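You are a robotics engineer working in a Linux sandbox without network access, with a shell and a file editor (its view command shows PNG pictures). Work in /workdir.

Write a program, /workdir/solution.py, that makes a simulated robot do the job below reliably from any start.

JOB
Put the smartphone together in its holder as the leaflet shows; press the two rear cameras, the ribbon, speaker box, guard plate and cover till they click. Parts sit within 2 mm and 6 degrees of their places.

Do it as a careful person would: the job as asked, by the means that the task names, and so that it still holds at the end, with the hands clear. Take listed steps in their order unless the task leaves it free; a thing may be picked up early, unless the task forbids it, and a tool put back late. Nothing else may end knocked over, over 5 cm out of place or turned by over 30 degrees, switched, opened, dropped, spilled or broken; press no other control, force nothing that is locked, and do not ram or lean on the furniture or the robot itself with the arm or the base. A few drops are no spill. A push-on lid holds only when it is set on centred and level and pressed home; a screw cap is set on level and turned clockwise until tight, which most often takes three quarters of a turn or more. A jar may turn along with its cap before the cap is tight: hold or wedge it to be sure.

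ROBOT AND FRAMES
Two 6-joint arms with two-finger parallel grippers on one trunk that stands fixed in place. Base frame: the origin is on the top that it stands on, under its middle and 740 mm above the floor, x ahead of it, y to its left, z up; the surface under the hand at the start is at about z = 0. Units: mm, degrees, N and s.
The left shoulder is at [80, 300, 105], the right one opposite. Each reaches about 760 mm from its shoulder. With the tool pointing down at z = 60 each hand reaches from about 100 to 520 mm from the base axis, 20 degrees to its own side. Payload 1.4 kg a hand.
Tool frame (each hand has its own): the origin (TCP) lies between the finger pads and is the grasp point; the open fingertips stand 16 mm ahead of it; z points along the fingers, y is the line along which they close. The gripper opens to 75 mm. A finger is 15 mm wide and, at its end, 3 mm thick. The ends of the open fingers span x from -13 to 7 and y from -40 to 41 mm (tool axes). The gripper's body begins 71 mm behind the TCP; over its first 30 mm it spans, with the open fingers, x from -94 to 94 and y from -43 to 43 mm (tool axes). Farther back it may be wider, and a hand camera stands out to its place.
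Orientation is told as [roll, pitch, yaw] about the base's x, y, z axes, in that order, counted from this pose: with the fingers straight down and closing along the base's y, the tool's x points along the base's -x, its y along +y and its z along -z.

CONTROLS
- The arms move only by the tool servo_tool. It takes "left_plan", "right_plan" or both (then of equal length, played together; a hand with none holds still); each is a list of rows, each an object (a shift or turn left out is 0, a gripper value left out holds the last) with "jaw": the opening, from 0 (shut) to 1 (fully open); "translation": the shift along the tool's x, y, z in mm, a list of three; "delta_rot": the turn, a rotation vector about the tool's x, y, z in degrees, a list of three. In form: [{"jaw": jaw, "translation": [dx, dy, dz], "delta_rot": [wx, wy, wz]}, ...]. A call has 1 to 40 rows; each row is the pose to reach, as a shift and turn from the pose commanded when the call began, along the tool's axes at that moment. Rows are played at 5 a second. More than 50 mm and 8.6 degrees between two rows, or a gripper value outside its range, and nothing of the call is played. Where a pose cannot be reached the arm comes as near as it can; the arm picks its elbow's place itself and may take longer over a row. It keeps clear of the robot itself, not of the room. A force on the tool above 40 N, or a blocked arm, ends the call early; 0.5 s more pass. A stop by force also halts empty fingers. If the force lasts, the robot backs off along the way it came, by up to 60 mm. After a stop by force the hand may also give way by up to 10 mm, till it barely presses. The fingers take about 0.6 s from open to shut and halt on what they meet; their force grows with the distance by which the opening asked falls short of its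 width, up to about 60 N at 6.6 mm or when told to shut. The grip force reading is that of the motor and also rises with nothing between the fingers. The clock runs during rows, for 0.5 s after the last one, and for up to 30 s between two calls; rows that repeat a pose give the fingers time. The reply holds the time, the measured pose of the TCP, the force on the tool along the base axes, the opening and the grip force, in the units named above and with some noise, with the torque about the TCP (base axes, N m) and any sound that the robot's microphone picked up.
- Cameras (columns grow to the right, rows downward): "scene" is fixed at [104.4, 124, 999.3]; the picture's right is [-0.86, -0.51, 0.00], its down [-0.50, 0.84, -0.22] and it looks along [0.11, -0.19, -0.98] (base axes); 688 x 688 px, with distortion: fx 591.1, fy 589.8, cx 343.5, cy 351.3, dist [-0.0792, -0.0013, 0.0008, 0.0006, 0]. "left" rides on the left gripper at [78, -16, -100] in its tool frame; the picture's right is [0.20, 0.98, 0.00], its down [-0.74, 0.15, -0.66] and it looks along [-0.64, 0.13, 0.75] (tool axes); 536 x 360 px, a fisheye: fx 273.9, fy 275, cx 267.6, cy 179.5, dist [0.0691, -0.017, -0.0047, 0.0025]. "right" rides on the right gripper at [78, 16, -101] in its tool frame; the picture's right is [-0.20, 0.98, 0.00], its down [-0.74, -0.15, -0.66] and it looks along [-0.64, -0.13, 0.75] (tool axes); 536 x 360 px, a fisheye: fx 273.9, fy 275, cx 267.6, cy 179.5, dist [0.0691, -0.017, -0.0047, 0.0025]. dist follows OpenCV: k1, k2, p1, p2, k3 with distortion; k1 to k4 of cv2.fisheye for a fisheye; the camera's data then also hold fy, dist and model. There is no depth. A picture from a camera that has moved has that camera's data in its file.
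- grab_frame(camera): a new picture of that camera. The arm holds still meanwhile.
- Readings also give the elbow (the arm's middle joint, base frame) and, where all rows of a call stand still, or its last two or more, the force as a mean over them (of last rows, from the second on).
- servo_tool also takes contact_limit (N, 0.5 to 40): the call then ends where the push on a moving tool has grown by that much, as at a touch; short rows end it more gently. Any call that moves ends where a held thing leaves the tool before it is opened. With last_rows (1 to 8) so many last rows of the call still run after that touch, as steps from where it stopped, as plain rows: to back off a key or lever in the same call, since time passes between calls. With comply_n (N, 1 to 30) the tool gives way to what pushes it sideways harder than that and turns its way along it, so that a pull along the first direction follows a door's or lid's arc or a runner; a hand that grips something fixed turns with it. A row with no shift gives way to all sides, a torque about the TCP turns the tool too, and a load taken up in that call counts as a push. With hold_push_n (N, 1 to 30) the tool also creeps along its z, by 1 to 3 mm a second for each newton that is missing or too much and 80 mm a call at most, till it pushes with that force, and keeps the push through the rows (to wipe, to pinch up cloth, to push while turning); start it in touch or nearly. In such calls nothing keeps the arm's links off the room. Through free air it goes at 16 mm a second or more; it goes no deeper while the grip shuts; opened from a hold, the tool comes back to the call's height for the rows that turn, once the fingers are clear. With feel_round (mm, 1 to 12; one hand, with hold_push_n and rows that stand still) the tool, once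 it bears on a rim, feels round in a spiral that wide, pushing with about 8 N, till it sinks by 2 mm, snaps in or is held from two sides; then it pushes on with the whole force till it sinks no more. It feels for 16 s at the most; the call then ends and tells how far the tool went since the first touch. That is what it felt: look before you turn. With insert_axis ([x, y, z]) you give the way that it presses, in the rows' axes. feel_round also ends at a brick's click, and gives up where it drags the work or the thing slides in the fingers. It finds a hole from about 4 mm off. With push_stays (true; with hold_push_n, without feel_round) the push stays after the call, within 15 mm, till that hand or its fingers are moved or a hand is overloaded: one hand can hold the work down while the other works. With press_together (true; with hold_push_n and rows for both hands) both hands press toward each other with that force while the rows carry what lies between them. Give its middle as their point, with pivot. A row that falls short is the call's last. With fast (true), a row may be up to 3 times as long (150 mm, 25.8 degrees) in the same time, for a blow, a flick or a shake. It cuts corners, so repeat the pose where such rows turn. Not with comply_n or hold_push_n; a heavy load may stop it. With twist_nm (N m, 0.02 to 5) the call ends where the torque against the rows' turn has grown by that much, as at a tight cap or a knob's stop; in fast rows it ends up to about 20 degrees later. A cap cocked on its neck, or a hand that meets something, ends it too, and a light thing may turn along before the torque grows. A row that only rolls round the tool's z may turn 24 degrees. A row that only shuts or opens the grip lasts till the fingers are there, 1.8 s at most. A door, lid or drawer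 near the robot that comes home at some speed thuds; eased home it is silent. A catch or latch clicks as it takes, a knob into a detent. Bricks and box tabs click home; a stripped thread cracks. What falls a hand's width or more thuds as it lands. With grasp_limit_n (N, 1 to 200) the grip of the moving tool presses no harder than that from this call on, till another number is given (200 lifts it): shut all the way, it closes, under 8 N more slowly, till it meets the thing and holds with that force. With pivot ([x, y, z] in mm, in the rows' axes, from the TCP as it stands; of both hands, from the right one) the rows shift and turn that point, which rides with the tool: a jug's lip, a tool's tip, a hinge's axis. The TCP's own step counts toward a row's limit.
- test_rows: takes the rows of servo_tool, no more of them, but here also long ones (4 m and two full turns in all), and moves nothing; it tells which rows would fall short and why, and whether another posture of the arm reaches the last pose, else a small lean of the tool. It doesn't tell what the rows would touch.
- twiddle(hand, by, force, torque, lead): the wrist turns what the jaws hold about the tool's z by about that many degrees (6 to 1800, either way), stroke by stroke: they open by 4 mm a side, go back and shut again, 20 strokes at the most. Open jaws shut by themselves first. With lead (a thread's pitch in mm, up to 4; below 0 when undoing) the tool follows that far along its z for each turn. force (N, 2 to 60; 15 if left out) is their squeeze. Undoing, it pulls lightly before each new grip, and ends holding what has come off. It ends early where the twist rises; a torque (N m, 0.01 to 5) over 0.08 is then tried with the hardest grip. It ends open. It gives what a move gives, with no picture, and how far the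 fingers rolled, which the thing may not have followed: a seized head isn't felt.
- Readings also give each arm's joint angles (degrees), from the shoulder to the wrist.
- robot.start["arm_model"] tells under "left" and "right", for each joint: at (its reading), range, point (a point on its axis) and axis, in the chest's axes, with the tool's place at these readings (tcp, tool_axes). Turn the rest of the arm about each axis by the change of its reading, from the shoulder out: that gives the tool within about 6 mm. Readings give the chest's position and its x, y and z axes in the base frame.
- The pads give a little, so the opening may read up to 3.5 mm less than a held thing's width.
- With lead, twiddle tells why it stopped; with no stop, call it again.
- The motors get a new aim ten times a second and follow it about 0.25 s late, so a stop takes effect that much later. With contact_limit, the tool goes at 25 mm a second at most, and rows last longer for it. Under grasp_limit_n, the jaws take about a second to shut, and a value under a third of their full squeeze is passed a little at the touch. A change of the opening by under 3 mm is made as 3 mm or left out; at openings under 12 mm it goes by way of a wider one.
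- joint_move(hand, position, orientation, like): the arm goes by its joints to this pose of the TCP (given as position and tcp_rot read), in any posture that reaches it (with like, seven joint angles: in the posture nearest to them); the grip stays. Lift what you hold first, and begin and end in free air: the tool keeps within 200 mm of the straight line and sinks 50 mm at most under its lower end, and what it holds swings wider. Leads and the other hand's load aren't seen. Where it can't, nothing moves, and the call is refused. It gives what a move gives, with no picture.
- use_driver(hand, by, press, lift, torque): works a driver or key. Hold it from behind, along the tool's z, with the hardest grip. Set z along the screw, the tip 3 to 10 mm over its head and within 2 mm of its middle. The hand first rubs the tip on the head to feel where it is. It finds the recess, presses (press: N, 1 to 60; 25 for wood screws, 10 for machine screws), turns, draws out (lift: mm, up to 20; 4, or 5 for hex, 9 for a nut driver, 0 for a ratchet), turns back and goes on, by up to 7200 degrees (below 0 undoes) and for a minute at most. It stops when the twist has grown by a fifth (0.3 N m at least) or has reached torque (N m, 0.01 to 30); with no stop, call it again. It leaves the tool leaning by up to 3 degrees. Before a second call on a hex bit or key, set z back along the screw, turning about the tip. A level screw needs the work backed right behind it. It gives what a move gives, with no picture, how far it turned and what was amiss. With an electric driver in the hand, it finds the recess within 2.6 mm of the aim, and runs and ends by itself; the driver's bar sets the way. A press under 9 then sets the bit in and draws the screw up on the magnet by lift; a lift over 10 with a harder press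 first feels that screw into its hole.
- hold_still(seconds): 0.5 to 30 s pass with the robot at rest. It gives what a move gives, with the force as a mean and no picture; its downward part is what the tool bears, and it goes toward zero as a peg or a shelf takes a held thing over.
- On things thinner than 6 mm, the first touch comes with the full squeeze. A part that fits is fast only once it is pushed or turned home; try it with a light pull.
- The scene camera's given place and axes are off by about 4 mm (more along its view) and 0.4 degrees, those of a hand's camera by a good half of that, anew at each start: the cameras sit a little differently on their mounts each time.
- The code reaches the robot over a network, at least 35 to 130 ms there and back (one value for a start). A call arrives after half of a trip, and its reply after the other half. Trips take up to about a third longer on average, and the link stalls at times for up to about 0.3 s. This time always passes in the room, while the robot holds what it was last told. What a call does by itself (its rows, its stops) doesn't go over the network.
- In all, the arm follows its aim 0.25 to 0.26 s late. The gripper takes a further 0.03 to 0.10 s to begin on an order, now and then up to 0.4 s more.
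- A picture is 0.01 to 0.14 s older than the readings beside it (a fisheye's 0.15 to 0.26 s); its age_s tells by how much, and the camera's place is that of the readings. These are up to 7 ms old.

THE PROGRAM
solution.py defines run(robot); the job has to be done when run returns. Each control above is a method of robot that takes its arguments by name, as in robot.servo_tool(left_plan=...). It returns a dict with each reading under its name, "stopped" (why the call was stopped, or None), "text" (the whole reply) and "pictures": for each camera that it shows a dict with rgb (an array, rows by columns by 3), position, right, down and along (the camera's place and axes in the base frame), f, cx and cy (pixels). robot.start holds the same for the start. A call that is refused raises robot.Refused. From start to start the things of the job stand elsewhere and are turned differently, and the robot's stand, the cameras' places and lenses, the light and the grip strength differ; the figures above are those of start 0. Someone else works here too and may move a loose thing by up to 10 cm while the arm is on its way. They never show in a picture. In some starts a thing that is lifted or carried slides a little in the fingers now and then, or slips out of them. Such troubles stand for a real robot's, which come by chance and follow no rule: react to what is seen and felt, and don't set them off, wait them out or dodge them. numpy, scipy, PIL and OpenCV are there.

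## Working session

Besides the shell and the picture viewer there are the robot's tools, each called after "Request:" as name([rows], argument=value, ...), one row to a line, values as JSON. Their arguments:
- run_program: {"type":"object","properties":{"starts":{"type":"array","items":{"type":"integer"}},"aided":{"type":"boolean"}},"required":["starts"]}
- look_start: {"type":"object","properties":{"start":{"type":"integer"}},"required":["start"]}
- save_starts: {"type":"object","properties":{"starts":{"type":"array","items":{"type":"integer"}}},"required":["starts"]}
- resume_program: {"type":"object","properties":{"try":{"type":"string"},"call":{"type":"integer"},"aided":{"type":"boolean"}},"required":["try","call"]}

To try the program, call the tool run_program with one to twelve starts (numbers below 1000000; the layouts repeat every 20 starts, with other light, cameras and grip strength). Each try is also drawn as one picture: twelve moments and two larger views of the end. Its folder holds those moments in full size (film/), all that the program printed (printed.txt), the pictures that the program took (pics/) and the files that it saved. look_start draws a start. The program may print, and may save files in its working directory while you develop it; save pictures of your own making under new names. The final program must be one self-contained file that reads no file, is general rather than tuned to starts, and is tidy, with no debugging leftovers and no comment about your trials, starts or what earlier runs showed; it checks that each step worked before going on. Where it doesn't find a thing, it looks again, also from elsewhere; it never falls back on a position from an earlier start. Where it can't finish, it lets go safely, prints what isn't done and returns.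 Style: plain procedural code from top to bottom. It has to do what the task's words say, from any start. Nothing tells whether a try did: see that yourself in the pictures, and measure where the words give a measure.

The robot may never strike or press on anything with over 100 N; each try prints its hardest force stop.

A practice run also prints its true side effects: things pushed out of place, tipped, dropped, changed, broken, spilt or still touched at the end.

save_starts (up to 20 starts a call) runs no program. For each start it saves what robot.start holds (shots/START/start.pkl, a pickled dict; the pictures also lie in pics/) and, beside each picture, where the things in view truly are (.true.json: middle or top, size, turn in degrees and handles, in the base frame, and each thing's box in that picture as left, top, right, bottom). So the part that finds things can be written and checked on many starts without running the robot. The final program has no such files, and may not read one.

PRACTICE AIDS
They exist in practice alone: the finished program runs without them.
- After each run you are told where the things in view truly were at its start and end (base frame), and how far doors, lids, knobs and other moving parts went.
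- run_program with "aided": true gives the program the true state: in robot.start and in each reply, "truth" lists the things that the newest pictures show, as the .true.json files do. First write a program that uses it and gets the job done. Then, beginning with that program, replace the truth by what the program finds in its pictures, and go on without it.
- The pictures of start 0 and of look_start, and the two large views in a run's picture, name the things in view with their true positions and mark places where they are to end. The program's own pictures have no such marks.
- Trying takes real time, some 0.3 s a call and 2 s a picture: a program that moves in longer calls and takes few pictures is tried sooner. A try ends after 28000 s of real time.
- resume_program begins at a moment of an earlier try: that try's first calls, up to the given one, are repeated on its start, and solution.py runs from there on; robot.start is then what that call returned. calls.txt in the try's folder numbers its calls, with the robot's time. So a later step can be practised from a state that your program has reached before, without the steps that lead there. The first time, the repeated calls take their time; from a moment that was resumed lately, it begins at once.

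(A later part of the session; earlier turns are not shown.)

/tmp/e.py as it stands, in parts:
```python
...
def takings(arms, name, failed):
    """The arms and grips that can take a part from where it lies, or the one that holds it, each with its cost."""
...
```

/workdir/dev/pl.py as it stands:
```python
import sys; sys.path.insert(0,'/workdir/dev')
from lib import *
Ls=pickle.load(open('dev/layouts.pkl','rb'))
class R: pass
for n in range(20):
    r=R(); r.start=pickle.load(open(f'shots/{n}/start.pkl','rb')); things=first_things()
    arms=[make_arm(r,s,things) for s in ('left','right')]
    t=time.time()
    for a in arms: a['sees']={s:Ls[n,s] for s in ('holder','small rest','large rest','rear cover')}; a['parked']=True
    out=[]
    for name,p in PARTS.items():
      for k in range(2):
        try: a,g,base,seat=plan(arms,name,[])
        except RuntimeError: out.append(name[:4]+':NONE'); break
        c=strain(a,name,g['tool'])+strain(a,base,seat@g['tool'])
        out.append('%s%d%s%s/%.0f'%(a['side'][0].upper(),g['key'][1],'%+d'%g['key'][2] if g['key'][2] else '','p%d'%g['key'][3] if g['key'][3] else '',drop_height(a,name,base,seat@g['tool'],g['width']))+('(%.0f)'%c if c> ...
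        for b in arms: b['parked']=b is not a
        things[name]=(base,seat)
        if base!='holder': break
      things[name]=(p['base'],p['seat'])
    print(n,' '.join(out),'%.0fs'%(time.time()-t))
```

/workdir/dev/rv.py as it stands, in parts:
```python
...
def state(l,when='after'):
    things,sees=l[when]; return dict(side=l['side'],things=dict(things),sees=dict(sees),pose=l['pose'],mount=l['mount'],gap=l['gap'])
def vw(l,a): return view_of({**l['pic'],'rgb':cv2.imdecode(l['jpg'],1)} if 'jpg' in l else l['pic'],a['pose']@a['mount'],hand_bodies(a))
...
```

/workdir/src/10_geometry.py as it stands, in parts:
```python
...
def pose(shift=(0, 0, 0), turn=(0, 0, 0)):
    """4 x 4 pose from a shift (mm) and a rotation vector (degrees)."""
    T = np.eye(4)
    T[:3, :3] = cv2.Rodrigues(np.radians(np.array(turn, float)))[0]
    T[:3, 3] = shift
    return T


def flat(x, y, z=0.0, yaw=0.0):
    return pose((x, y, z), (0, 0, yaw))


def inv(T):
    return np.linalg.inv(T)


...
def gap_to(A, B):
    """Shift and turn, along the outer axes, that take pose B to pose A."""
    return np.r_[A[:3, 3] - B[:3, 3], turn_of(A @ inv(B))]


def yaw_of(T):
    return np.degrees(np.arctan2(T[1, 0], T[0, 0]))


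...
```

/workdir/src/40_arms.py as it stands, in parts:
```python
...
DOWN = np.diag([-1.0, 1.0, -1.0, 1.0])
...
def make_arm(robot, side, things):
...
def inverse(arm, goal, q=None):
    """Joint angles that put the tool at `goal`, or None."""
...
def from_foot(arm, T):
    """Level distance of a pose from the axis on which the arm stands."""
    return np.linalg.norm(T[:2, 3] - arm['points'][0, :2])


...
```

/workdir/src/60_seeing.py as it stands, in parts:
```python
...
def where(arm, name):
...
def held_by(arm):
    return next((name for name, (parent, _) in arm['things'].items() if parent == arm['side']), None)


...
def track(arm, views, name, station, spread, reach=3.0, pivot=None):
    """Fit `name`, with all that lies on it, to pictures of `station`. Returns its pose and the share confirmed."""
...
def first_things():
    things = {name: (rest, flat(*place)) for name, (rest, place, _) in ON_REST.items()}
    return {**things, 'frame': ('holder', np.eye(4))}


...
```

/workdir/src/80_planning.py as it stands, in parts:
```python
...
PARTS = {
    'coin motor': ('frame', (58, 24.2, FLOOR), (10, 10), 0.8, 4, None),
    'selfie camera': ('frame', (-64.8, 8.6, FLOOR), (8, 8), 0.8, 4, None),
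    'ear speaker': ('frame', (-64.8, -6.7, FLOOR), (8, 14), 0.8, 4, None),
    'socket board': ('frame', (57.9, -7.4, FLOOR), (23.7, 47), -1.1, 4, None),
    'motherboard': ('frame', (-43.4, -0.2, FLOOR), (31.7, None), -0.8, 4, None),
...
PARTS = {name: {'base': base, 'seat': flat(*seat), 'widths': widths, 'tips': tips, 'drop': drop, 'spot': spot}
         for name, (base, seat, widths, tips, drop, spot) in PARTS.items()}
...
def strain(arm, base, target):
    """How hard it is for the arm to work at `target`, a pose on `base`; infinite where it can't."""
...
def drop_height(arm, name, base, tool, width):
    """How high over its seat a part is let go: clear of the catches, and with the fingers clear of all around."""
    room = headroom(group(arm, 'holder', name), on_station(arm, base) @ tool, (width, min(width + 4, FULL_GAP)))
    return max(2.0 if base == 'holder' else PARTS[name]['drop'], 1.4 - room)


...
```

View /workdir/start0/pics/000_scene.png

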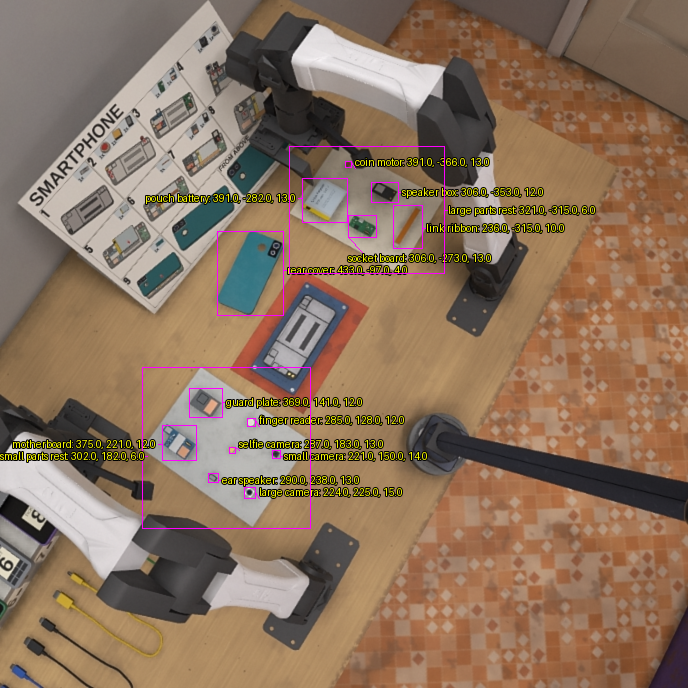

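```bash
cd /workdir && cat runs/025_start3/trace.txt | cut -c1-200; ls runs/025_start3; cat runs/025_start3/printed.txt | tail -20; cat dev/lib.py
```

```text
[3] fingers 0.88
[6] fingers 0.99
[9]    sight small rest 12 0.95
[9]    sight small rest 12 0.26
[9]    sight small rest 12 0.26
[9]    sight small rest 12 0.95
[9] recognise small rest [211. 102.   0.] [220.11  92.27   0.81  -1.67  -1.82 -55.64]
[14]    sight holder 12 0.98
[14]    sight holder 12 0.59
[14]    sight holder 12 0.59
[14]    sight holder 12 0.98
[14] recognise holder [ 282. -141.    0.] [ 293.66 -144.58    2.13   -0.98   -0.88  -91.52]
[19]    sight large rest 12 0.22
[19]    sight large rest 12 0.25
[19]    sight large rest 12 0.25
[19]    sight large rest 12 0.30
[19] recognise large rest [211. 102.   0.] None
[23]    sight large rest 12 0.93
[23]    sight large rest 12 0.29
[23]    sight large rest 12 0.29
[23]    sight large rest 12 0.93
[23] recognise large rest [ 266. -415.    0.] [ 272.79 -418.2    -0.01   -2.36    0.34 -101.22]
[23] == coin motor
[23]   plan right (90, 0, 0) frame
[31]   brought [ 0.89 -0.2  -0.02 -0.16  0.04  0.03] calls 4
[35]   held 0.48 [-0.17  0.74 -0.01  0.07 -0.06 -0.  ] gap 8.5
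[39]   held 0.77 [-0.3   0.68 -0.02 -0.   -0.11 -0.  ] gap 8.5
[41]   brought [-0.09  0.27 -0.29  0.1   0.09 -0.09] calls 2
[47]   examined 0.56 [-0.03  0.14  0.06 -1.73  2.5  -0.02] TRUE tilt 0 z [11.0, 14.0] yaw 0.0
[47] == selfie camera
[47]   plan right (180, 0, 0) frame
[59]   brought [-0.29  0.18  0.25  0.19 -0.2   0.05] calls 8
[63]   held 0.96 [-1.09 -0.    0.09 -0.05  0.22 -0.04] gap 7.0
[67]   held 0.93 [-1.23  0.    0.1  -0.14  0.28 -0.11] gap 7.0
[73]   brought [ 0.01 -0.11 -0.06 -0.02 -0.26 -0.88] calls 6
[79]   examined 0.89 [-0.09  0.12  0.16 -0.41 -3.76 -1.93] TRUE tilt 0 z [11.0, 14.0] yaw -1.0
[79] == ear speaker
[79]   plan left (90, 0, 0) frame
[89]   brought [-0.45 -0.    0.   -0.13  0.15  0.07] calls 4
[93]   held 0.95 [ 0.08 -0.07  0.24 -0.14  0.07 -0.1 ] gap 6.7
[97]   held 0.93 [ 0.07 -0.06  0.24  0.05  0.12 -0.26] gap 6.7
[101]   brought [ 0.26 -0.1   0.38 -0.25 -0.44 -0.01] calls 4
[107]   examined 0.91 [ 0.16 -0.3   0.51 -1.62 -8.76  0.28] TRUE tilt 0 z [11.0, 14.0] yaw 1.0
[107] == socket board
[107]   plan right (180, 0, 0) frame
[115]   brought [ 0.49  0.06 -0.01 -0.37  0.01 -0.18] calls 2
[119]   held 0.68 [-0.64  0.1   0.2  -0.67 -0.22 -0.48] gap 45.8
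[123]   held 0.52 [-0.6   0.18  0.2  -0.84 -0.08 -0.54] gap 45.8
[129]   brought [ 0.17 -0.21  0.34 -0.17 -0.26 -0.03] calls 6
[135]   examined 0.92 [ 0.07 -0.07 -0.28  1.71  0.83  0.49] TRUE tilt 0 z [11.0, 14.0] yaw 0.0
[135] == motherboard
[135]   plan left (90, 0, 0) frame
[147]   brought [ 0.17 -0.2  -0.4   0.01  0.03 -0.11] calls 6
[151]   held 0.92 [ 0.07  0.12 -0.22  0.17  0.67 -0.38] gap 30.6
[155]   held 0.78 [ 0.12  0.14 -0.22  0.8   0.63 -0.49] gap 30.6
[167]   brought [-0.01 -0.2   1.   -0.35  0.05  0.09] calls 12
[173]   examined 0.95 [-0.19 -0.15 -0.08  0.4  -0.7   0.19] TRUE tilt 0 z [11.0, 14.0] yaw 0.0
[173] == small camera
[173]   plan right (180, 0, 0) frame
[183]   brought [ 0.42  0.64  0.51  0.07 -0.08 -0.14] calls 4
[187]   held 0.36 [-0.31 -0.06  0.23 -0.01  0.05 -0.02] gap 9.0
[191]   held 0.44 [-0.38 -0.08  0.24  0.03  0.02 -0.  ] gap 9.0
[193]   brought [-0.11  0.27 -0.31  0.06  0.28 -0.14] calls 2
[199]   examined 0.63 [-0.17 -1.48  1.85 -5.94  0.77  0.86] TRUE tilt 0 z [13.0, 19.0] yaw 0.0
[207]    >> heard: snap
[208]   pressed True right [-0.66  0.45  1.07 -0.12  0.11  0.15]
[213]   examined 0.45 [-0.28 -1.45  1.7  -6.46 -2.45  0.8 ] TRUE tilt 0 z [11.0, 18.0] yaw 0.0
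[213] == large camera
[213]   plan right (180, 0, 0) frame
[225]   brought [ 0.12  0.8  -0.24 -0.09 -0.01  0.17] calls 8
[229]   held 0.57 [-1.26 -0.16 -0.24 -0.18 -0.04 -0.07] gap 12.2
[233]   held 0.67 [-1.17  0.   -0.23 -0.23  0.06  0.01] gap 12.2
[245]   brought [ 0.14  0.15 -0.6   0.08 -0.2   0.03] calls 12
[251]   examined 0.79 [ 0.03  0.25  1.58  1.    0.14 -0.47] TRUE tilt 0 z [13.0, 20.0] yaw 0.0
[259]    >> heard: snap
[260]   pressed True right [-0.63  0.92  0.69 -0.1  -0.05 -0.03]
[265]   examined 0.81 [ 0.18  0.52  0.09  4.24 -1.21  0.31] TRUE tilt 0 z [11.0, 19.0] yaw 0.0
[265] == pouch battery
[265]   plan right (90, 0, 0) frame
[271]   brought [ 0.9   0.29 -0.32  0.18  0.11  0.14] calls 2
[275]   held 0.78 [-0.14  0.95 -0.33  0.21  0.05  0.19] gap 68.2
[279]   held 0.81 [-0.1   0.96 -0.29  0.53 -0.15  0.19] gap 68.2
[283]   brought [ 0.05 -0.09  0.08  0.02 -0.1  -0.31] calls 4
[289]   examined 0.90 [-0.   -0.16 -0.04  0.07 -0.15  0.24] TRUE tilt 0 z [11.0, 16.0] yaw 0.0
[289] == link ribbon
[289]   plan right (0, 0, 12) frame
[297]   brought [-0.03  0.9   0.55  0.06 -0.01 -0.01] calls 4
[301]   held 0.60 [-0.77  0.01  0.98  0.04  0.27 -0.16] gap 8.8
[305]   held 0.68 [-0.84 -0.1   0.98  0.15  0.25 -0.11] gap 8.8
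[319]   brought [ 0.01 -0.09 -0.17  0.19 -0.02 -0.04] calls 14
[325]   examined 0.93 [ 0.03  0.16  1.07  0.26  0.26 -0.07] TRUE tilt 0 z [15.0, 18.0] yaw 0.0
[333]    >> heard: snap
[334]   pressed True right [-0.33  0.9   0.77 -0.31  0.1  -0.11]
[339]   examined 0.97 [-0.09  0.08  0.05  1.11 -0.31 -0.11] TRUE tilt 0 z [14.0, 16.0] yaw 0.0
[339] == guard plate
[339]   plan left (90, 0, 0) frame
[347]   brought [-0.32 -0.31 -0.09 -0.02 -0.13 -0.05] calls 2
[351]   held 0.87 [ 0.11 -0.36 -0.13  0.17  0.28  0.17] gap 30.7
[355]   held 0.76 [ 0.12 -0.36 -0.14  0.09  0.16  0.24] gap 30.7
[359]   brought [ 0.01 -0.28  0.56 -0.19  0.07 -0.04] calls 4
[365]   examined 0.78 [ 0.08  0.03  1.19 -0.09  0.1  -0.01] TRUE tilt 0 z [16.0, 18.0] yaw 0.0
[375]    >> heard: snap
[376]   pressed True right [-0.52  0.05  0.77 -0.1   0.12  0.08]
[381]   examined 0.75 [ 0.07 -0.02  0.59 -0.8  -0.3   0.01] TRUE tilt 0 z [15.0, 17.0] yaw 0.0
[381] == speaker box
[381]   plan right (90, 0, 0) frame
[389]   brought [ 0.42  0.8   0.18  0.1  -0.15  0.2 ] calls 4
[393]   held 0.99 [ 0.02  0.64 -0.26  0.83 -1.48  0.01] gap 22.7
[397]   held 0.85 [ 0.05  0.67 -0.22  0.95 -2.06 -0.02] gap 22.7
[403]   brought [ 0.13  0.1  -0.31  0.02 -0.02  0.1 ] calls 6
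[409]   examined 0.72 [-0.01  0.29  1.25 -0.06  0.54 -0.67] TRUE tilt 0 z [16.0, 18.0] yaw -1.0
[417]    >> heard: snap
[418]   pressed True right [ 1.14  0.79  0.4  -0.33 -0.12 -0.14]
[423]   examined 0.62 [ 0.11 -0.07  0.1  -0.32  0.5  -0.52] TRUE tilt 0 z [15.0, 17.0] yaw -1.0
[423] == finger reader
[423]   plan right (180, 0, 0) guard plate
[429]   brought [ 0.77 -0.02  0.1  -0.03 -0.02 -0.09] calls 2
[433]   held 0.60 [-0.14 -0.27 -0.02 -0.1  -0.08  0.  ] gap 12.0
[437]   held 0.58 [ 0.08 -0.09 -0.03 -0.15 -0.2   0.  ] gap 12.0
[457]   brought [-0.02  0.14 -0.22 -0.1  -0.39 -0.93] calls 20
[463]   examined 0.81 [-0.49 -0.45 -0.14 -6.13 -1.86 -0.05] TRUE tilt 0 z [16.0, 19.0] yaw -13.0
[468]    sight rear cover 12 1.00
[468]    sight rear cover 12 0.61
[468]    sight rear cover 12 0.61
[468]    sight rear cover 12 1.00
[468] recognise rear cover [ 408. -168.    0.] [ 416.67 -173.17    1.34   -0.94    1.17   82.53]
[468] == rear cover
[468]   plan right (180, 0, 0) frame
[478]   brought [-0.42  0.34  0.5   0.16 -0.2  -0.  ] calls 6
[482]   held 0.82 [ 0.52 -0.04  0.1  -0.22 -0.26 -0.05] gap 68.3
[486]   held 0.77 [ 0.44 -0.01  0.15  0.06 -0.5  -0.05] gap 68.3
[490]   brought [ 0.45  0.4  -0.64  0.24  0.18 -0.03] calls 4
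[496]   examined 0.86 [ 0.09 -0.04  0.2   0.12  0.02 -0.  ] TRUE tilt 0 z [13.0, 21.0] yaw 0.0
[505]    >> heard: snap
[506]   pressed True right [-0.5   0.1   0.42 -0.08  0.33 -0.12]
[511]   examined 0.89 [-0.23  0.03 -0.32 -0.24 -0.02 -0.1 ] TRUE tilt 0 z [11.0, 20.0] yaw 0.0
calls.txt
film
film.png
log.pkl
pics
printed.txt
solution.py
state_107.pkl
state_135.pkl
state_173.pkl
state_213.pkl
state_23.pkl
state_265.pkl
state_289.pkl
state_339.pkl
state_381.pkl
state_423.pkl
state_468.pkl
state_47.pkl
state_79.pkl
trace.txt
real s 1746 cpu 50 calls 513 sim 774.0
import glob,pickle,sys,time
for _f in sorted(glob.glob('/workdir/src/[0-9]*.py')): exec(compile(open(_f).read(),_f,'exec'))
np.set_printoptions(suppress=True,linewidth=200,precision=2)
def save(o,f='/tmp/v.png'): cv2.imwrite(f,np.clip(o,0,255).astype(np.uint8)[...,::-1])
def render(view,bodies):
    h,w=view['image'].shape[:2]; uv=np.stack(np.meshgrid(np.arange(w),np.arange(h)),-1).astype(float)
    return cast(rays_of(view['lens'],uv),bodies)[0]
def zoom_pixels(view,P,half,n=300,up=None):
    """pixels of a virtual pinhole zoom on camera-frame point P"""
    z=np.array(P,float); z=z/np.linalg.norm(z); up=np.array([0,1,0.]) if up is None else up; x=np.cross(z,up); x/=np.linalg.norm(x); y=np.cross(z,x)
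    hw,hh=(half,half) if np.isscalar(half) else half
    u,v=np.meshgrid(np.linspace(-hw,hw,int(n*hw/hh)),np.linspace(-hh,hh,n))
    return project(view['lens'],np.array(P)+u[...,None]*x+v[...,None]*y)
def gam(o,gain=1.2): return np.clip(255*(np.maximum(o[...,:3],0)*gain/255.)**0.75,0,255).astype(np.uint8)
def pair(view,bodies,P,half,n=300,up=None):
    uv=zoom_pixels(view,P,half,n,up); return gam(sample(view['image'],uv)),gam(cast(rays_of(view['lens'],uv),bodies)[0])
def overlay(view,bodies,P,half,n=300,up=None,gain=1.2):
    uv=zoom_pixels(view,P,half,n,up); a=gam(sample(view['image'],uv),gain); c=cast(rays_of(view['lens'],uv),bodies)[0]
    e=(abs(np.diff(c,axis=0,append=c[-1:])).sum(2)+abs(np.diff(c,axis=1,append=c[:,-1:])).sum(2))>12
    a[e]=(a[e]*0.4+np.array([0,255,0])*0.6); return a
def tile(ims,cols):
    h=max(i.shape[0] for i in ims); w=max(i.shape[1] for i in ims); W=np.zeros((h*((len(ims)+cols-1)//cols),w*cols,3),np.uint8)
    for k,i in enumerate(ims): W[h*(k//cols):h*(k//cols)+i.shape[0],w*(k%cols):w*(k%cols)+i.shape[1]]=i
    return W
def ortho(v,O,xr,yr,z,res):
    x,y=np.meshgrid(np.arange(*xr,res),np.arange(yr[1],yr[0],-res)); X=apply(inv(v['C'])@O,np.stack([x,y,x*0+z],-1)); uv=project(v['view']['lens'],X).astype(np.float32)
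    o=sample(v['view']['image'],uv); m=cv2.remap(v['view']['free'].astype(np.float32),uv[...,0],uv[...,1],cv2.INTER_LINEAR); r=np.linalg.norm(X,axis=-1); h=apply(inv(O),v['C'][:3,3])[2]-z
    return o,m*(h/r*130/r)**6
def stack(vs,O,xr,yr,z,res,gain=1.5,step=10):
    a=[ortho(v,O,xr,yr,z,res) for v in vs]; o=sum(i*w[...,None] for i,w in a)/(sum(w for i,w in a)[...,None]+1e-12); o=gam(o,gain).copy()
    for x in range(int(np.ceil(xr[0]/step))*step,xr[1],step):
        cv2.putText(o,str(x),(int((x-xr[0])/res)-8,12),0,0.4,(255,255,0),1)
        for y in range(int(np.ceil(yr[0]/step))*step,yr[1],step): c=(int((x-xr[0])/res),int((yr[1]-y)/res)); cv2.circle(o,c,1,(0,255,0),-1); cv2.putText(o,str(y),(0,c[1]),0,0.4,(255,255,0),1)
    return o
def load_pic(f):
    import json
    p=json.load(open(f[:-4]+'.json')); p['rgb']=cv2.imread(f)[...,::-1].copy(); return p
```

```bash
cd /workdir && cat dev/hb.py dev/ex.py dev/rv.py; python dev/pl.py
```

```text
"""held bias: truth minus estimate of the held part at the holder, in tool axes"""
import sys; sys.path.insert(0,'/workdir/dev')
from rv import *
def centre(name):
    P=np.concatenate([np.concatenate(s['rims']) for s in SHAPES[name]['solids']]); return (P.min(0)+P.max(0))/2,P[:,2].max()
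allr={}
for run in sys.argv[1:]:
  for d in sorted(glob.glob(f'/workdir/runs/{run}*')):
    if not glob.glob(d+'/log.pkl'): continue
    V=views(d.split('/')[-1]+'/../'+d.split('/')[-1]) if False else {l['n']:l for l in pickle.load(open(d+'/log.pkl','rb')) if l['kind']=='view'}
    rows={}; seated={}
    for n,l in V.items():
        if not l['truth'] or 'smartphone frame' not in l['truth'] or l['tag'] is None or 'after' not in l: continue
        a=state(l); name=l['tag']; t=l['truth'].get(name); f=l['truth']['smartphone frame']
        if t is None or 'holder' not in a['sees']: continue
        F=flat(*f['centre'][:2],0,f['yaw']); c,top=centre(name)
        if name in a['things'] and a['things'][name][0]==a['side'] and np.linalg.norm(a['pose'][:2,3]-a['sees']['holder'][:2,3])<90 and a['pose'][2,3]-a['sees']['holder'][2,3]<50:
            E=inv(where(a,'frame'))@where(a,name); e=apply(inv(F),t['centre'])-apply(E,c)
            tool=inv(where(a,'frame'))@a['pose']
            rows.setdefault(name,[]).append(np.r_[e,yaw_of(tool@DOWN),t['tilt'],wrap(t['yaw']-f['yaw']-yaw_of(E))])
    print(d)
    for name,r in rows.items(): print('  %-14s'%name,len(r),np.mean(r,0))
import sys,re; sys.path.insert(0,'/workdir/dev')
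from rv import *
def exams(d):
    V={l['n']:l for l in pickle.load(open(d+'/log.pkl','rb')) if l['kind']=='view'}
    for line in open(d+'/trace.txt'):
        m=re.match(r'\[(\d+)\]\s+examined',line)
        if m:
            n=int(m.group(1)); l2,l1=V[n],V[n-2]; name=l2['tag']; a2,a1=state(l2),state(l1)
            v2,v1=vw(l2,a2),vw(l1,a1); v1['camera']=where(a2,'frame')@inv(where(a1,'frame'))@v1['camera']
            a2['things'][name]=(PARTS[name]['base'],PARTS[name]['seat'])
            yield n,name,a2,[v1,v2],line[line.index('TRUE'):].strip() if 'TRUE' in line else ''
if __name__=='__main__':
  for d in sorted(sum([glob.glob(f'/workdir/runs/{r}*') for r in sys.argv[1:]],[])):
    print(d)
    for n,name,a,vs,tr in exams(d):
        out=''
        for spread in ((1,1,0.01,0.01,0.01,3),(1,1,1,0.01,0.01,3)):
            b={**a,'things':dict(a['things'])}
            T,sh=track(b,vs,name,'holder',spread,4); put(b,name,T); o=offset_of(b,name); out+=' %.2f %-28s'%(sh,o[[0,1,2,5]])
        print('%4d %-14s'%(n,name),out,tr)
"""view helper: python dev/rv.py RUN part n1,n2,... [half] -> zooms on the part (after state), plain and overlaid"""
import sys; sys.path.insert(0,'/workdir/dev')
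from lib import *
def views(run): return {l['n']:l for l in pickle.load(open(glob.glob(f'/workdir/runs/{run}*/log.pkl')[0],'rb')) if l['kind']=='view'}
def state(l,when='after'):
    things,sees=l[when]; return dict(side=l['side'],things=dict(things),sees=dict(sees),pose=l['pose'],mount=l['mount'],gap=l['gap'])
def vw(l,a): return view_of({**l['pic'],'rgb':cv2.imdecode(l['jpg'],1)} if 'jpg' in l else l['pic'],a['pose']@a['mount'],hand_bodies(a))
def scene(a,v,st): return [(SHAPES[n],inv(v['camera'])@where(a,n)) for n in SHAPES if lineage(a,n)[-1] in (st,a['side'])]+v['blockers']
def nearest(a): return min((s for s in a['sees'] if s!='rear cover'),key=lambda s:np.linalg.norm(a['sees'][s][:2,3]-a['pose'][:2,3]))
def zooms(V,name,ns,half=14,size=260,over=True,gain=1.5):
    ims=[]
    for n in ns:
        l=V[min(V,key=lambda k:abs(k-n))]; a=state(l); v=vw(l,a); st=lineage(a,name)[-1] if name!='tip' else None
        if st in (None,a['side']): st=nearest(a)
        P=apply(inv(v['camera']),where(a,name)[:3,3] if name!='tip' else apply(a['pose'],(0,0,TIP)))
        ims.append(gam(sample(v['image'],zoom_pixels(v,P,half,size)),gain).copy()); cv2.putText(ims[-1],str(l['n']),(3,14),0,0.5,(255,255,0),1)
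        if over: ims.append(overlay(v,scene(a,v,st),P,half,size,gain=gain))
    return ims
if __name__=='__main__':
    V=views(sys.argv[1]); ims=[]
    for arg in sys.argv[2:]:
        name,ns,half=(arg.split(':')+['14'])[:3]; name=([n for n in SHAPES if name in n]+['tip'])[0]
        ims+=zooms(V,name,[int(n) for n in ns.split(',')],float(half))
    save(tile(ims,6 if len(ims)>4 else 4))
0 R90/4 L0/4 L0/4 R90/6 L90/5 L90/4 L0/4 R90/4 R180/4 L90/4 R90/4 L90/2 R180/6 2s
1 R180/4 L0/4 L0/4 R90/6 L90/5 L90/4 L0/4 R90/4 R180/4(7) L90/4 R180/4 L90/2 R180/6 2s
2 R180/4 L0/4 L90/4 R90/6 L90/5 L180p24/6 L90/5 R90/4 R180/4 L90/4 R180/4 L0/2 L0/6 2s
3 R90/4 R180/4 L90/4 R90/6 L90/5 R180/4 R180/4 R90/4 R0p12/4 L90/4 R90/4 R180/2 R180/6 2s
4 R180/4 L0/4 L0/4 R90/6 L90/5 L0/4 L0/4 R90/4 R180p12/4>[70.0, -125.0, 30] L0/4 L90/4 R180/4 L0/2 R180p-12/6 3s
5 R0/4 R180/4 R90/4 R90/6 R90/5 R180/4 R180/4 R0/4 R0/4 R90/4 R0/4 R180/2 R0/6 2s
6 R90/4 R90/4 L90/4 R90/6 L90/5 R180/4 R180/4 R90/4 R0p24/6 L90/4 R90/4 R180/2 R180-35/6 2s
7 R90/4 L90/4 L90/4 R90/6 L90/5(6) R90/4 L0p-12/4 R90/4 R0p12/4 L90/4(6) R90/4 R90/2 R0+20/6(5) 2s
8 R0/4 R90/4 R90/4 R90/6 R90/5 R90/4 R180/4 R90/4 R0/4 R90/4 R0/4 R90/2 R180/6 2s
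9 R90/4 L0/4 L0/4 R90/6 L90/5 L90/4 L0/4 R90/4 R180/4 L90/4 R180/4 L90/2 R180/6 2s
10 R0/4 R180/4 R180/4 R90/6 R90/5 R180/4 R180/4 R90/4 R0/4 R90/4 R0/4 R180/2 R180/6 2s
11 R180/4 L0/4 L0/4 R90/6 L90/5 L90/4 L0/4 R90/4 R180/4 L90/4 R180/4 L90/2 R180+20/6 2s
12 R90/4 L0/4 L0/4 R90/6 L90/5 L90/4 L0/4 R90/4 R0p24/6(5) L90/4 R90/4 L90/2 R0/2>[70.0, 125.0, 0] R180/6 9s
13 R0/4 R180/4 R180/4 R0/6 R90/5 R180/4 R180/4 R0/4 R0p12/4 R90/4 R0/4 R180/2 R180/6 2s
14 R180/4 L90/4 L0/4 R90/6 L90/5 L90/4 L90/5(6) R90/4 R180/4 L90/4 R180/4 L90/2 R180p-12/6 2s
15 R180/4 L0/4 L0/4 R90/6 L90/5 L90/4 L0/4 R90/4 R180/4 L90/4 R180/4 L0/2 R180p-12/6 2s
16 R180/4 L0/4 L0/4 R90/6 L90/5 L90/4 L0/4 R90/4 R180/4 L90/4 R180/4 L90/2 R180/6 1s
17 R90/4 L0/4 L0/4 R90/6 L90/5 L0/4 L0/4 R90/4 R0/2>[70.0, -125.0, 30] R180/4 L90/4 R90/4 L90/2 R180p-12/6 3s
18 R180/4 L0/4 L0/4 R90/6 L90/5 L90/4(5) L90p32/3>[70.0, -125.0, 30] L0/4 R90/4 R180/4(5) L90/4 R180/4 L0/2 L180/2>[-70.0, 125.0, 0] L0/6 11s
19 R0/4 R180/4 R180/4 R90/6 R90/5 R180/4 R180/4 R90/4 R0/4 R90/4 R0/4 R180/2 R180/6 2s
```

```bash
cd /workdir && cat > /tmp/p2.py <<'EOF'
import sys; sys.path.insert(0,'/workdir/dev')
from lib import *
Ls=pickle.load(open('dev/layouts.pkl','rb'))
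class R: pass
for n,name in ((4,'link ribbon'),(17,'link ribbon'),(18,'large camera'),(12,'link ribbon'),(6,'link ribbon'),(2,'small camera'),(12,'rear cover'),(18,'rear cover')):
    r=R(); r.start=pickle.load(open(f'shots/{n}/start.pkl','rb')); things=first_things()
    arms=[make_arm(r,s,things) for s in ('left','right')]
    for a in arms: a['sees']={s:Ls[n,s] for s in ('holder','small rest','large rest','rear cover')}; a['parked']=True
    for nm,p in PARTS.items():
        if nm==name: break
        things[nm]=(p['base'],p['seat'])
    p=PARTS[name]
    print(n,name,'at',where(arms[0],name)[:2,3],round(yaw_of(where(arms[0],name))),'holder',where(arms[0],'holder')[:2,3],round(yaw_of(where(arms[0],'holder'))))
    for cost,arm,g in takings(arms,name,[])[:8]:
        T=where(arm,name)@g['tool']; T2=where(arm,p['base'])@p['seat']@g['tool']
        print('  ',arm['side'],g['key'][1:],'%.1f'%cost,'seat %.1f'%strain(arm,p['base'],p['seat']@g['tool']),'drop %.1f'%drop_height(arm,name,p['base'],p['seat']@g['tool'],g['width']),inverse(arm,T),inverse(arm,T2),'%.0f %.0f'%(from_foot(arm,T),from_foot(arm,T@arm['mount'])))
EOF
python /tmp/p2.py
```

```text
4 link ribbon at [ 186.85 -224.16] -73 holder [304.54  58.95] -90
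   right (180, 0, 12) 4.1 seat inf drop 4.3 [ 56.47 -10.7  141.39  57.    99.23 -49.91] [ 62.59  60.67  38.7   91.31  95.49 -26.9 ] 149 128
   right (180, 0, 24) 5.3 seat inf drop 5.5 [ 63.51   0.7  137.48  59.72 106.25 -40.92] None 150 128
   right (180, 0, 32) 6.6 seat inf drop 6.3 [ 66.93   8.81 134.52  62.22 109.94 -35.51] None 150 131
   right (180, 0, 0) 11.9 seat 2.0 drop 4.0 [ 46.59 -20.2  144.48  55.72  90.   -60.41] [ 60.47  44.41  65.09  70.5   90.   -29.54] 148 134
17 link ribbon at [ 242.5 -324.8] -66 holder [286.38 -40.96] -90
   right (0, 0, 0) 1.2 seat inf drop 4.0 [-18.34  -8.45 136.    52.46  90.    47.65] [ 44.75   8.32 118.25  53.42  89.99 134.75] 185 175
   right (0, 0, 12) 3.0 seat inf drop 4.3 [-24.88   1.63 130.26  57.21  82.14  40.49] [ 39.13   2.51 128.24  41.61  80.71 129.75] 187 179
   right (0, 0, -12) 4.1 seat inf drop 4.0 [ -9.6  -16.93 141.13  49.09  99.97  55.81] [ 49.69  16.21 107.36  65.63  97.72 140.31] 184 173
   right (0, 0, 24) 5.1 seat inf drop 5.5 [-29.61  12.53 124.13  63.06  76.03  33.95] [ 33.16  -0.58 137.23  29.66  70.08 125.56] 188 189
   right (0, 0, 32) 6.6 seat inf drop 6.3 [-31.96  19.99 119.93  67.45  72.74  29.81] [ 29.23  -0.76 142.61  21.18  62.45 123.42] 189 197
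18 large camera at [169. 322.] -79 holder [295.46  49.87] -90
   left (90, 0, 32) 7.4 seat inf drop 6.8 [-11.2   14.44 127.    70.56  90.1   -0.17] [25.5  51.89 65.76 91.77 76.81 22.02] 121 109
12 link ribbon at [ 214.85 -391.16] -73 holder [304.54 -90.92] -90
   right (0, 0, 0) 1.1 seat inf drop 4.0 [-38.76  -7.52 135.22  52.29  90.    34.24] [ 34.52   4.58 122.49  52.93  90.   124.52] 181 149
   right (0, 0, 12) 3.0 seat inf drop 4.3 [-43.55   3.93 127.92  58.63  84.13  28.91] [ 27.68   0.38 130.38  43.59  79.39 118.2 ] 184 161
   right (0, 0, -12) 4.7 seat inf drop 4.0 [-32.   -18.42 142.22  47.08  97.84  40.37] [ 40.7   11.17 113.66  63.05  99.07 131.32] 179 142
   right (0, 0, 24) 5.2 seat 3.9 drop 5.5 [-46.92  15.52 120.51  65.76  79.7   24.09] [ 20.68  -0.83 137.18  34.7   67.63 112.44] 186 177
   right (0, 0, 32) 6.8 seat 2.2 drop 6.3 [-48.58  23.21 115.61  70.82  77.34  21.06] [ 16.25   0.28 141.01  28.78  59.42 108.96] 187 189
6 link ribbon at [ 179.12 -362.15] -105 holder [ 295.46 -140.87] -90
   right (0, 0, 24) 5.7 seat 1.7 drop 5.5 [-62.94  -2.06 140.18  60.18  74.19  39.51] [  9.14  -4.48 140.38  40.05  66.33 100.  ] 136 147
   right (0, 0, 32) 6.5 seat 3.1 drop 6.3 [-66.46   6.43 137.35  62.28  70.72  34.04] [  4.08  -1.82 142.73  36.55  58.09  94.81] 137 149
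   right (0, 0, 12) 7.6 seat 1.9 drop 4.3 [-55.56 -14.05 143.85  58.07  80.91  48.82] [ 17.45  -5.31 135.67  45.99  78.56 107.82] 135 149
2 small camera at [188.07 296.28] -107 holder [300.    63.49] -90
   left (180, 0, 24) 5.6 seat 2.0 drop 5.7 [-33.45  -2.81 139.81  61.93  74.99  37.03] [ 15.57   6.68 129.2   37.29  66.94 106.96] 130 140
   left (180, 0, 32) 6.5 seat 1.6 drop 6.4 [-36.82   5.77 136.98  64.    71.77  31.8 ] [ 11.59   8.11 132.39  32.33  58.73 103.6 ] 131 143
   left (180, 0, 12) 6.5 seat 4.0 drop 4.4 [-26.33 -15.07 143.54  59.82  81.3   46.04] [ 22.02   7.03 123.29  45.11  78.89 112.46] 130 141
   left (90, 0, 32) 6.8 seat inf drop 6.0 [  9.53  17.2  123.45  71.12  93.95  -6.35] [25.38 53.19 63.55 92.71 76.87 21.92] 137 122
   left (90, 0, 24) 6.9 seat inf drop 4.8 [  8.93   8.77 128.1   66.91  93.27  -7.38] [26.5  44.98 73.32 83.41 79.54 24.49] 136 103
12 rear cover at [432. -79.] 34 holder [304.54 -90.92] -90
   right (0, 0, 0) 2.7 seat inf drop 6.3 [31.02 51.56 54.91 73.52 90.   -2.98] [ 33.69   9.   117.47  53.52  90.   123.69] 435 356
   right (0, -20, 0) 3.2 seat inf drop 6.3 [30.89 45.6  65.56 68.83 90.   -3.11] [ 36.81  11.37 114.63  54.    90.   126.81] 415 336
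   right (0, -35, 0) 3.7 seat inf drop 6.3 [30.79 41.69 72.33 65.97 90.   -3.22] [ 39.    13.25 112.3   54.45  90.   129.  ] 400 321
   right (0, 0, -12) 3.8 seat inf drop 6.3 [30.76 36.91 79.42 51.68 89.32 -3.17] [ 39.52  15.36 108.39  63.94  99.23 130.14] 432 334
   right (0, -50, 0) 4.3 seat inf drop 6.3 [30.68 38.07 78.43 63.49 90.   -3.33] [ 41.06  15.21 109.79  54.99  90.   131.06] 385 306
   right (0, -20, -12) 4.7 seat inf drop 6.3 [30.61 32.42 86.67 48.93 89.29 -3.32] [ 42.2   18.16 104.72  65.24  98.86 132.82] 412 314
   right (0, 20, -12) 5.0 seat inf drop 6.3 [30.9  41.75 71.31 54.95 89.35 -3.03] [ 36.62  12.71 111.75  62.76  99.6  127.22] 452 354
   right (0, -35, -12) 5.4 seat inf drop 6.3 [30.48 29.2  91.69 47.13 89.27 -3.44] [ 44.07  20.34 101.75  66.31  98.59 134.7 ] 397 299
18 rear cover at [146.  89.] 130 holder [295.46  49.87] -90
   left (180, 0, 0) 1.1 seat inf drop 6.3 [ 64.85   5.47 124.25  50.27  90.    14.85] [ 40.93  12.58 113.09  54.33  89.99 130.93] 230 165
   right (0, 0, 0) 1.9 seat inf drop 6.3 [ 82.43  37.85  78.74  63.4   90.   -47.57] [ 52.21  27.56  92.41  60.03  90.   142.21] 400 343
   left (180, -20, 0) 2.1 seat inf drop 6.3 [ 63.84   9.47 119.66  50.88  90.    13.84] [ 38.03   9.98 116.27  53.76  89.99 128.03] 249 183
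   left (180, 20, 0) 2.2 seat inf drop 6.3 [ 66.01   1.4  128.61  49.99  90.    16.01] [ 43.59  15.32 109.6   55.07  89.99 133.59] 211 149
   right (0, -20, 0) 2.8 seat inf drop 6.3 [ 80.39  34.83  83.69  61.48  90.   -49.61] [ 53.97  31.01  87.12  61.86  90.   143.96] 388 334
   left (180, -35, 0) 2.9 seat inf drop 6.3 [ 63.17  12.42 116.05  51.53  90.    13.17] [ 35.69   8.12 118.45  53.43  89.99 125.69] 263 196
   right (0, 20, 0) 3.0 seat inf drop 6.3 [ 84.35  41.15  73.2   65.65  90.   -45.66] [ 50.31  24.28  97.25  58.46  90.   140.31] 412 353
   left (180, 35, 0) 3.0 seat inf drop 6.3 [ 67.    -1.72 131.72  50.    90.    17.  ] [ 45.45  17.46 106.79  55.75  89.99 135.45] 197 137
```

```bash
cd /workdir && cat > /tmp/h1.py <<'EOF'
import sys,re; sys.path.insert(0,'/workdir/dev')
from rv import *
rng=np.random.default_rng(0)
for d in ('runs/025_start3','runs/025_start1','runs/026_start1'):
    V={l['n']:l for l in pickle.load(open(d+'/log.pkl','rb')) if l['kind']=='view'}
    seen={}
    for n,l in V.items():
        if 'after' not in l: continue
        a=state(l); name=held_by(a)
        if name and 'holder' in a['sees'] and np.linalg.norm(a['pose'][:2,3]-a['sees']['holder'][:2,3])<90 and a['pose'][2,3]-a['sees']['holder'][2,3]<55 and name not in seen and seen.setdefault(name+'1',n)!=n:
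            seen[name]=1; v=vw(l,a); H=a['things'][name][1]; T0=a['pose']@H
            piv=flat(*T0[:3,3],yaw_of(a['pose']@DOWN))
            out=''
            for dx,dz,dp in ((0,0,0),(2,0,0),(-3,0,0),(0,1.5,0),(1.5,1,6)):
                P=piv@pose((dx,0,dz),(0,dp,0)); T1=P@inv(piv)@T0
                b={**a,'things':{**a['things'],name:(a['side'],inv(a['pose'])@T1)}}
                res=[]
                for spread,reach in (((0.2,0.15,1.0,1,3,0.5),4),((2.5,0.15,1.0,1,3,0.5),12)):
                    T,sh=track(b,[v],name,'holder',spread,reach,P); e=gap_to(inv(piv)@T,inv(piv)@T0); res.append((sh,e))
                out+=' | %.2f %.2f x%5.1f z%5.1f'%(res[0][0],res[1][0],res[1][1][0],res[1][1][2])
            print('%4d %-14s'%(n,name),out)
EOF
python /tmp/h1.py
```

```text
  41 coin motor      | 0.71 0.71 x  0.1 z -0.2 | 0.67 0.74 x  0.1 z -0.2 | 0.60 0.71 x -0.1 z  0.1 | 0.74 0.73 x -0.6 z  0.8 | 0.65 0.68 x -0.4 z  0.6
  69 selfie camera   | 1.00 0.66 x -3.0 z -0.4 | 1.00 0.69 x -2.9 z -0.5 | 0.66 0.66 x -3.1 z -0.2 | 1.00 0.60 x -3.8 z  1.1 | 0.96 0.62 x -4.0 z  0.9
  99 ear speaker     | 0.93 0.91 x  0.0 z  0.0 | 0.90 0.93 x  0.1 z -0.1 | 0.88 0.93 x -0.1 z  0.1 | 0.93 0.91 x -0.5 z  0.9 | 0.91 0.95 x -0.6 z  0.8
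 125 socket board    | 0.65 0.65 x -0.0 z  0.1 | 0.57 0.62 x  0.0 z -0.1 | 0.47 0.62 x -0.1 z  0.1 | 0.65 0.64 x -0.4 z  0.6 | 0.62 0.65 x -0.3 z  0.5
 157 motherboard     | 0.87 0.85 x  0.3 z -0.5 | 0.80 0.84 x  0.4 z -0.5 | 0.61 0.85 x  0.3 z -0.5 | 0.85 0.85 x  0.3 z -0.4 | 0.82 0.85 x  0.3 z -0.4
 193 small camera    | 0.46 0.48 x -0.3 z  0.6 | 0.33 0.48 x -0.2 z  0.4 | 0.25 0.48 x -0.4 z  0.8 | 0.46 0.45 x -1.0 z  1.7 | 0.40 0.45 x -1.1 z  1.6
 235 large camera    | 0.48 0.49 x -0.2 z  0.3 | 0.51 0.48 x -0.3 z  0.6 | 0.51 0.50 x -0.6 z  0.9 | 0.48 0.52 x -0.6 z  1.0 | 0.38 0.55 x -0.7 z  0.8
 281 pouch battery   | 0.79 0.80 x -0.2 z  0.2 | 0.66 0.80 x -0.1 z  0.2 | 0.89 0.90 x -2.2 z  0.9 | 0.80 0.80 x -0.2 z  0.2 | 0.64 0.80 x -0.2 z  0.2
 307 link ribbon     | 0.78 0.80 x  0.1 z -0.4 | 0.60 0.78 x  0.1 z -0.4 | 0.55 0.80 x  0.1 z -0.4 | 0.78 0.78 x  0.0 z  0.1 | 0.78 0.80 x  0.0 z  0.2
 357 guard plate     | 0.73 0.74 x -0.1 z  0.1 | 0.68 0.75 x -0.1 z  0.1 | 0.48 0.74 x -0.2 z  0.2 | 0.75 0.73 x -0.2 z  0.3 | 0.71 0.73 x -0.3 z  0.3
 399 speaker box     | 0.78 0.76 x -0.4 z  0.7 | 0.72 0.76 x -0.4 z  0.6 | 0.33 0.76 x -0.5 z  0.8 | 0.78 0.76 x -0.7 z  1.1 | 0.78 0.76 x -0.7 z  1.1
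 439 finger reader   | 0.75 0.77 x -0.1 z -0.1 | 0.75 0.75 x -0.1 z -0.3 | 0.64 0.77 x -0.3 z  0.1 | 0.77 0.77 x -0.7 z  0.7 | 0.77 0.77 x -0.8 z  0.7
 488 rear cover      | 0.77 0.77 x  0.0 z -0.1 | 0.70 0.77 x  0.0 z -0.1 | 0.67 0.77 x  0.0 z -0.1 | 0.78 0.77 x  0.0 z -0.1 | 0.73 0.55 x -1.9 z  3.5
  35 coin motor      | 0.67 0.67 x  0.1 z -0.0 | 0.60 0.67 x  0.2 z -0.2 | 0.58 0.67 x -0.1 z  0.2 | 0.67 0.67 x -0.7 z  1.0 | 0.63 0.61 x -0.3 z  0.5
  65 selfie camera   | 0.48 0.27 x -4.6 z -0.4 | 0.46 0.48 x  0.1 z -0.2 | 0.48 0.44 x -0.3 z  0.3 | 0.56 0.19 x -5.4 z  1.0 | 0.54 0.56 x -1.1 z  1.0
  89 ear speaker     | 0.68 0.74 x -5.5 z -1.7 | 0.65 0.65 x  0.2 z -0.1 | 0.60 0.68 x -0.1 z  0.2 | 0.70 0.73 x -6.2 z -0.5 | 0.67 0.70 x -0.6 z  1.0
 119 socket board    | 0.67 0.67 x  0.1 z -0.1 | 0.59 0.67 x  0.1 z -0.1 | 0.38 0.67 x -0.0 z  0.0 | 0.67 0.69 x -0.2 z  0.3 | 0.64 0.68 x -0.2 z  0.2
 151 motherboard     | 0.79 0.79 x  0.1 z  0.0 | 0.74 0.80 x  0.1 z -0.0 | 0.57 0.80 x  0.0 z  0.0 | 0.78 0.77 x -0.0 z  0.1 | 0.78 0.80 x  0.1 z -0.1
 177 small camera    | 0.40 0.40 x  0.3 z -0.1 | 0.40 0.40 x  0.3 z -0.2 | 0.31 0.31 x -3.4 z -0.1 | 0.40 0.40 x -0.4 z  1.3 | 0.40 0.41 x -0.3 z  0.8
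 215 large camera    | 0.50 0.55 x -0.6 z  1.2 | 0.41 0.54 x -0.5 z  1.1 | 0.33 0.50 x -0.7 z  1.3 | 0.48 0.54 x -1.2 z  2.1 | 0.48 0.52 x -1.2 z  2.0
 263 pouch battery   | 0.80 0.80 x -0.2 z  0.3 | 0.65 0.80 x -0.2 z  0.3 | 0.67 0.80 x -0.2 z  0.3 | 0.81 0.78 x -0.3 z  0.4 | 0.64 0.78 x -0.3 z  0.4
 295 link ribbon     | 0.22 0.20 x -0.0 z -0.7 | 0.17 0.22 x  0.1 z -0.9 | 0.13 0.20 x -0.2 z -0.5 | 0.20 0.16 x -0.2 z  0.8 | 0.15 0.27 x  6.3 z -0.1
 360 guard plate     | 0.74 0.73 x  0.1 z -0.1 | 0.71 0.73 x  0.1 z -0.1 | 0.57 0.73 x  0.1 z -0.1 | 0.75 0.76 x  0.0 z  0.0 | 0.75 0.76 x  0.0 z  0.0
 397 finger reader   | 0.77 0.77 x  0.2 z -0.4 | 0.81 0.77 x  0.4 z -0.5 | 0.43 0.81 x  0.3 z -0.4 | 0.77 0.77 x -0.1 z  0.1 | 0.79 0.74 x -0.1 z  0.1
```

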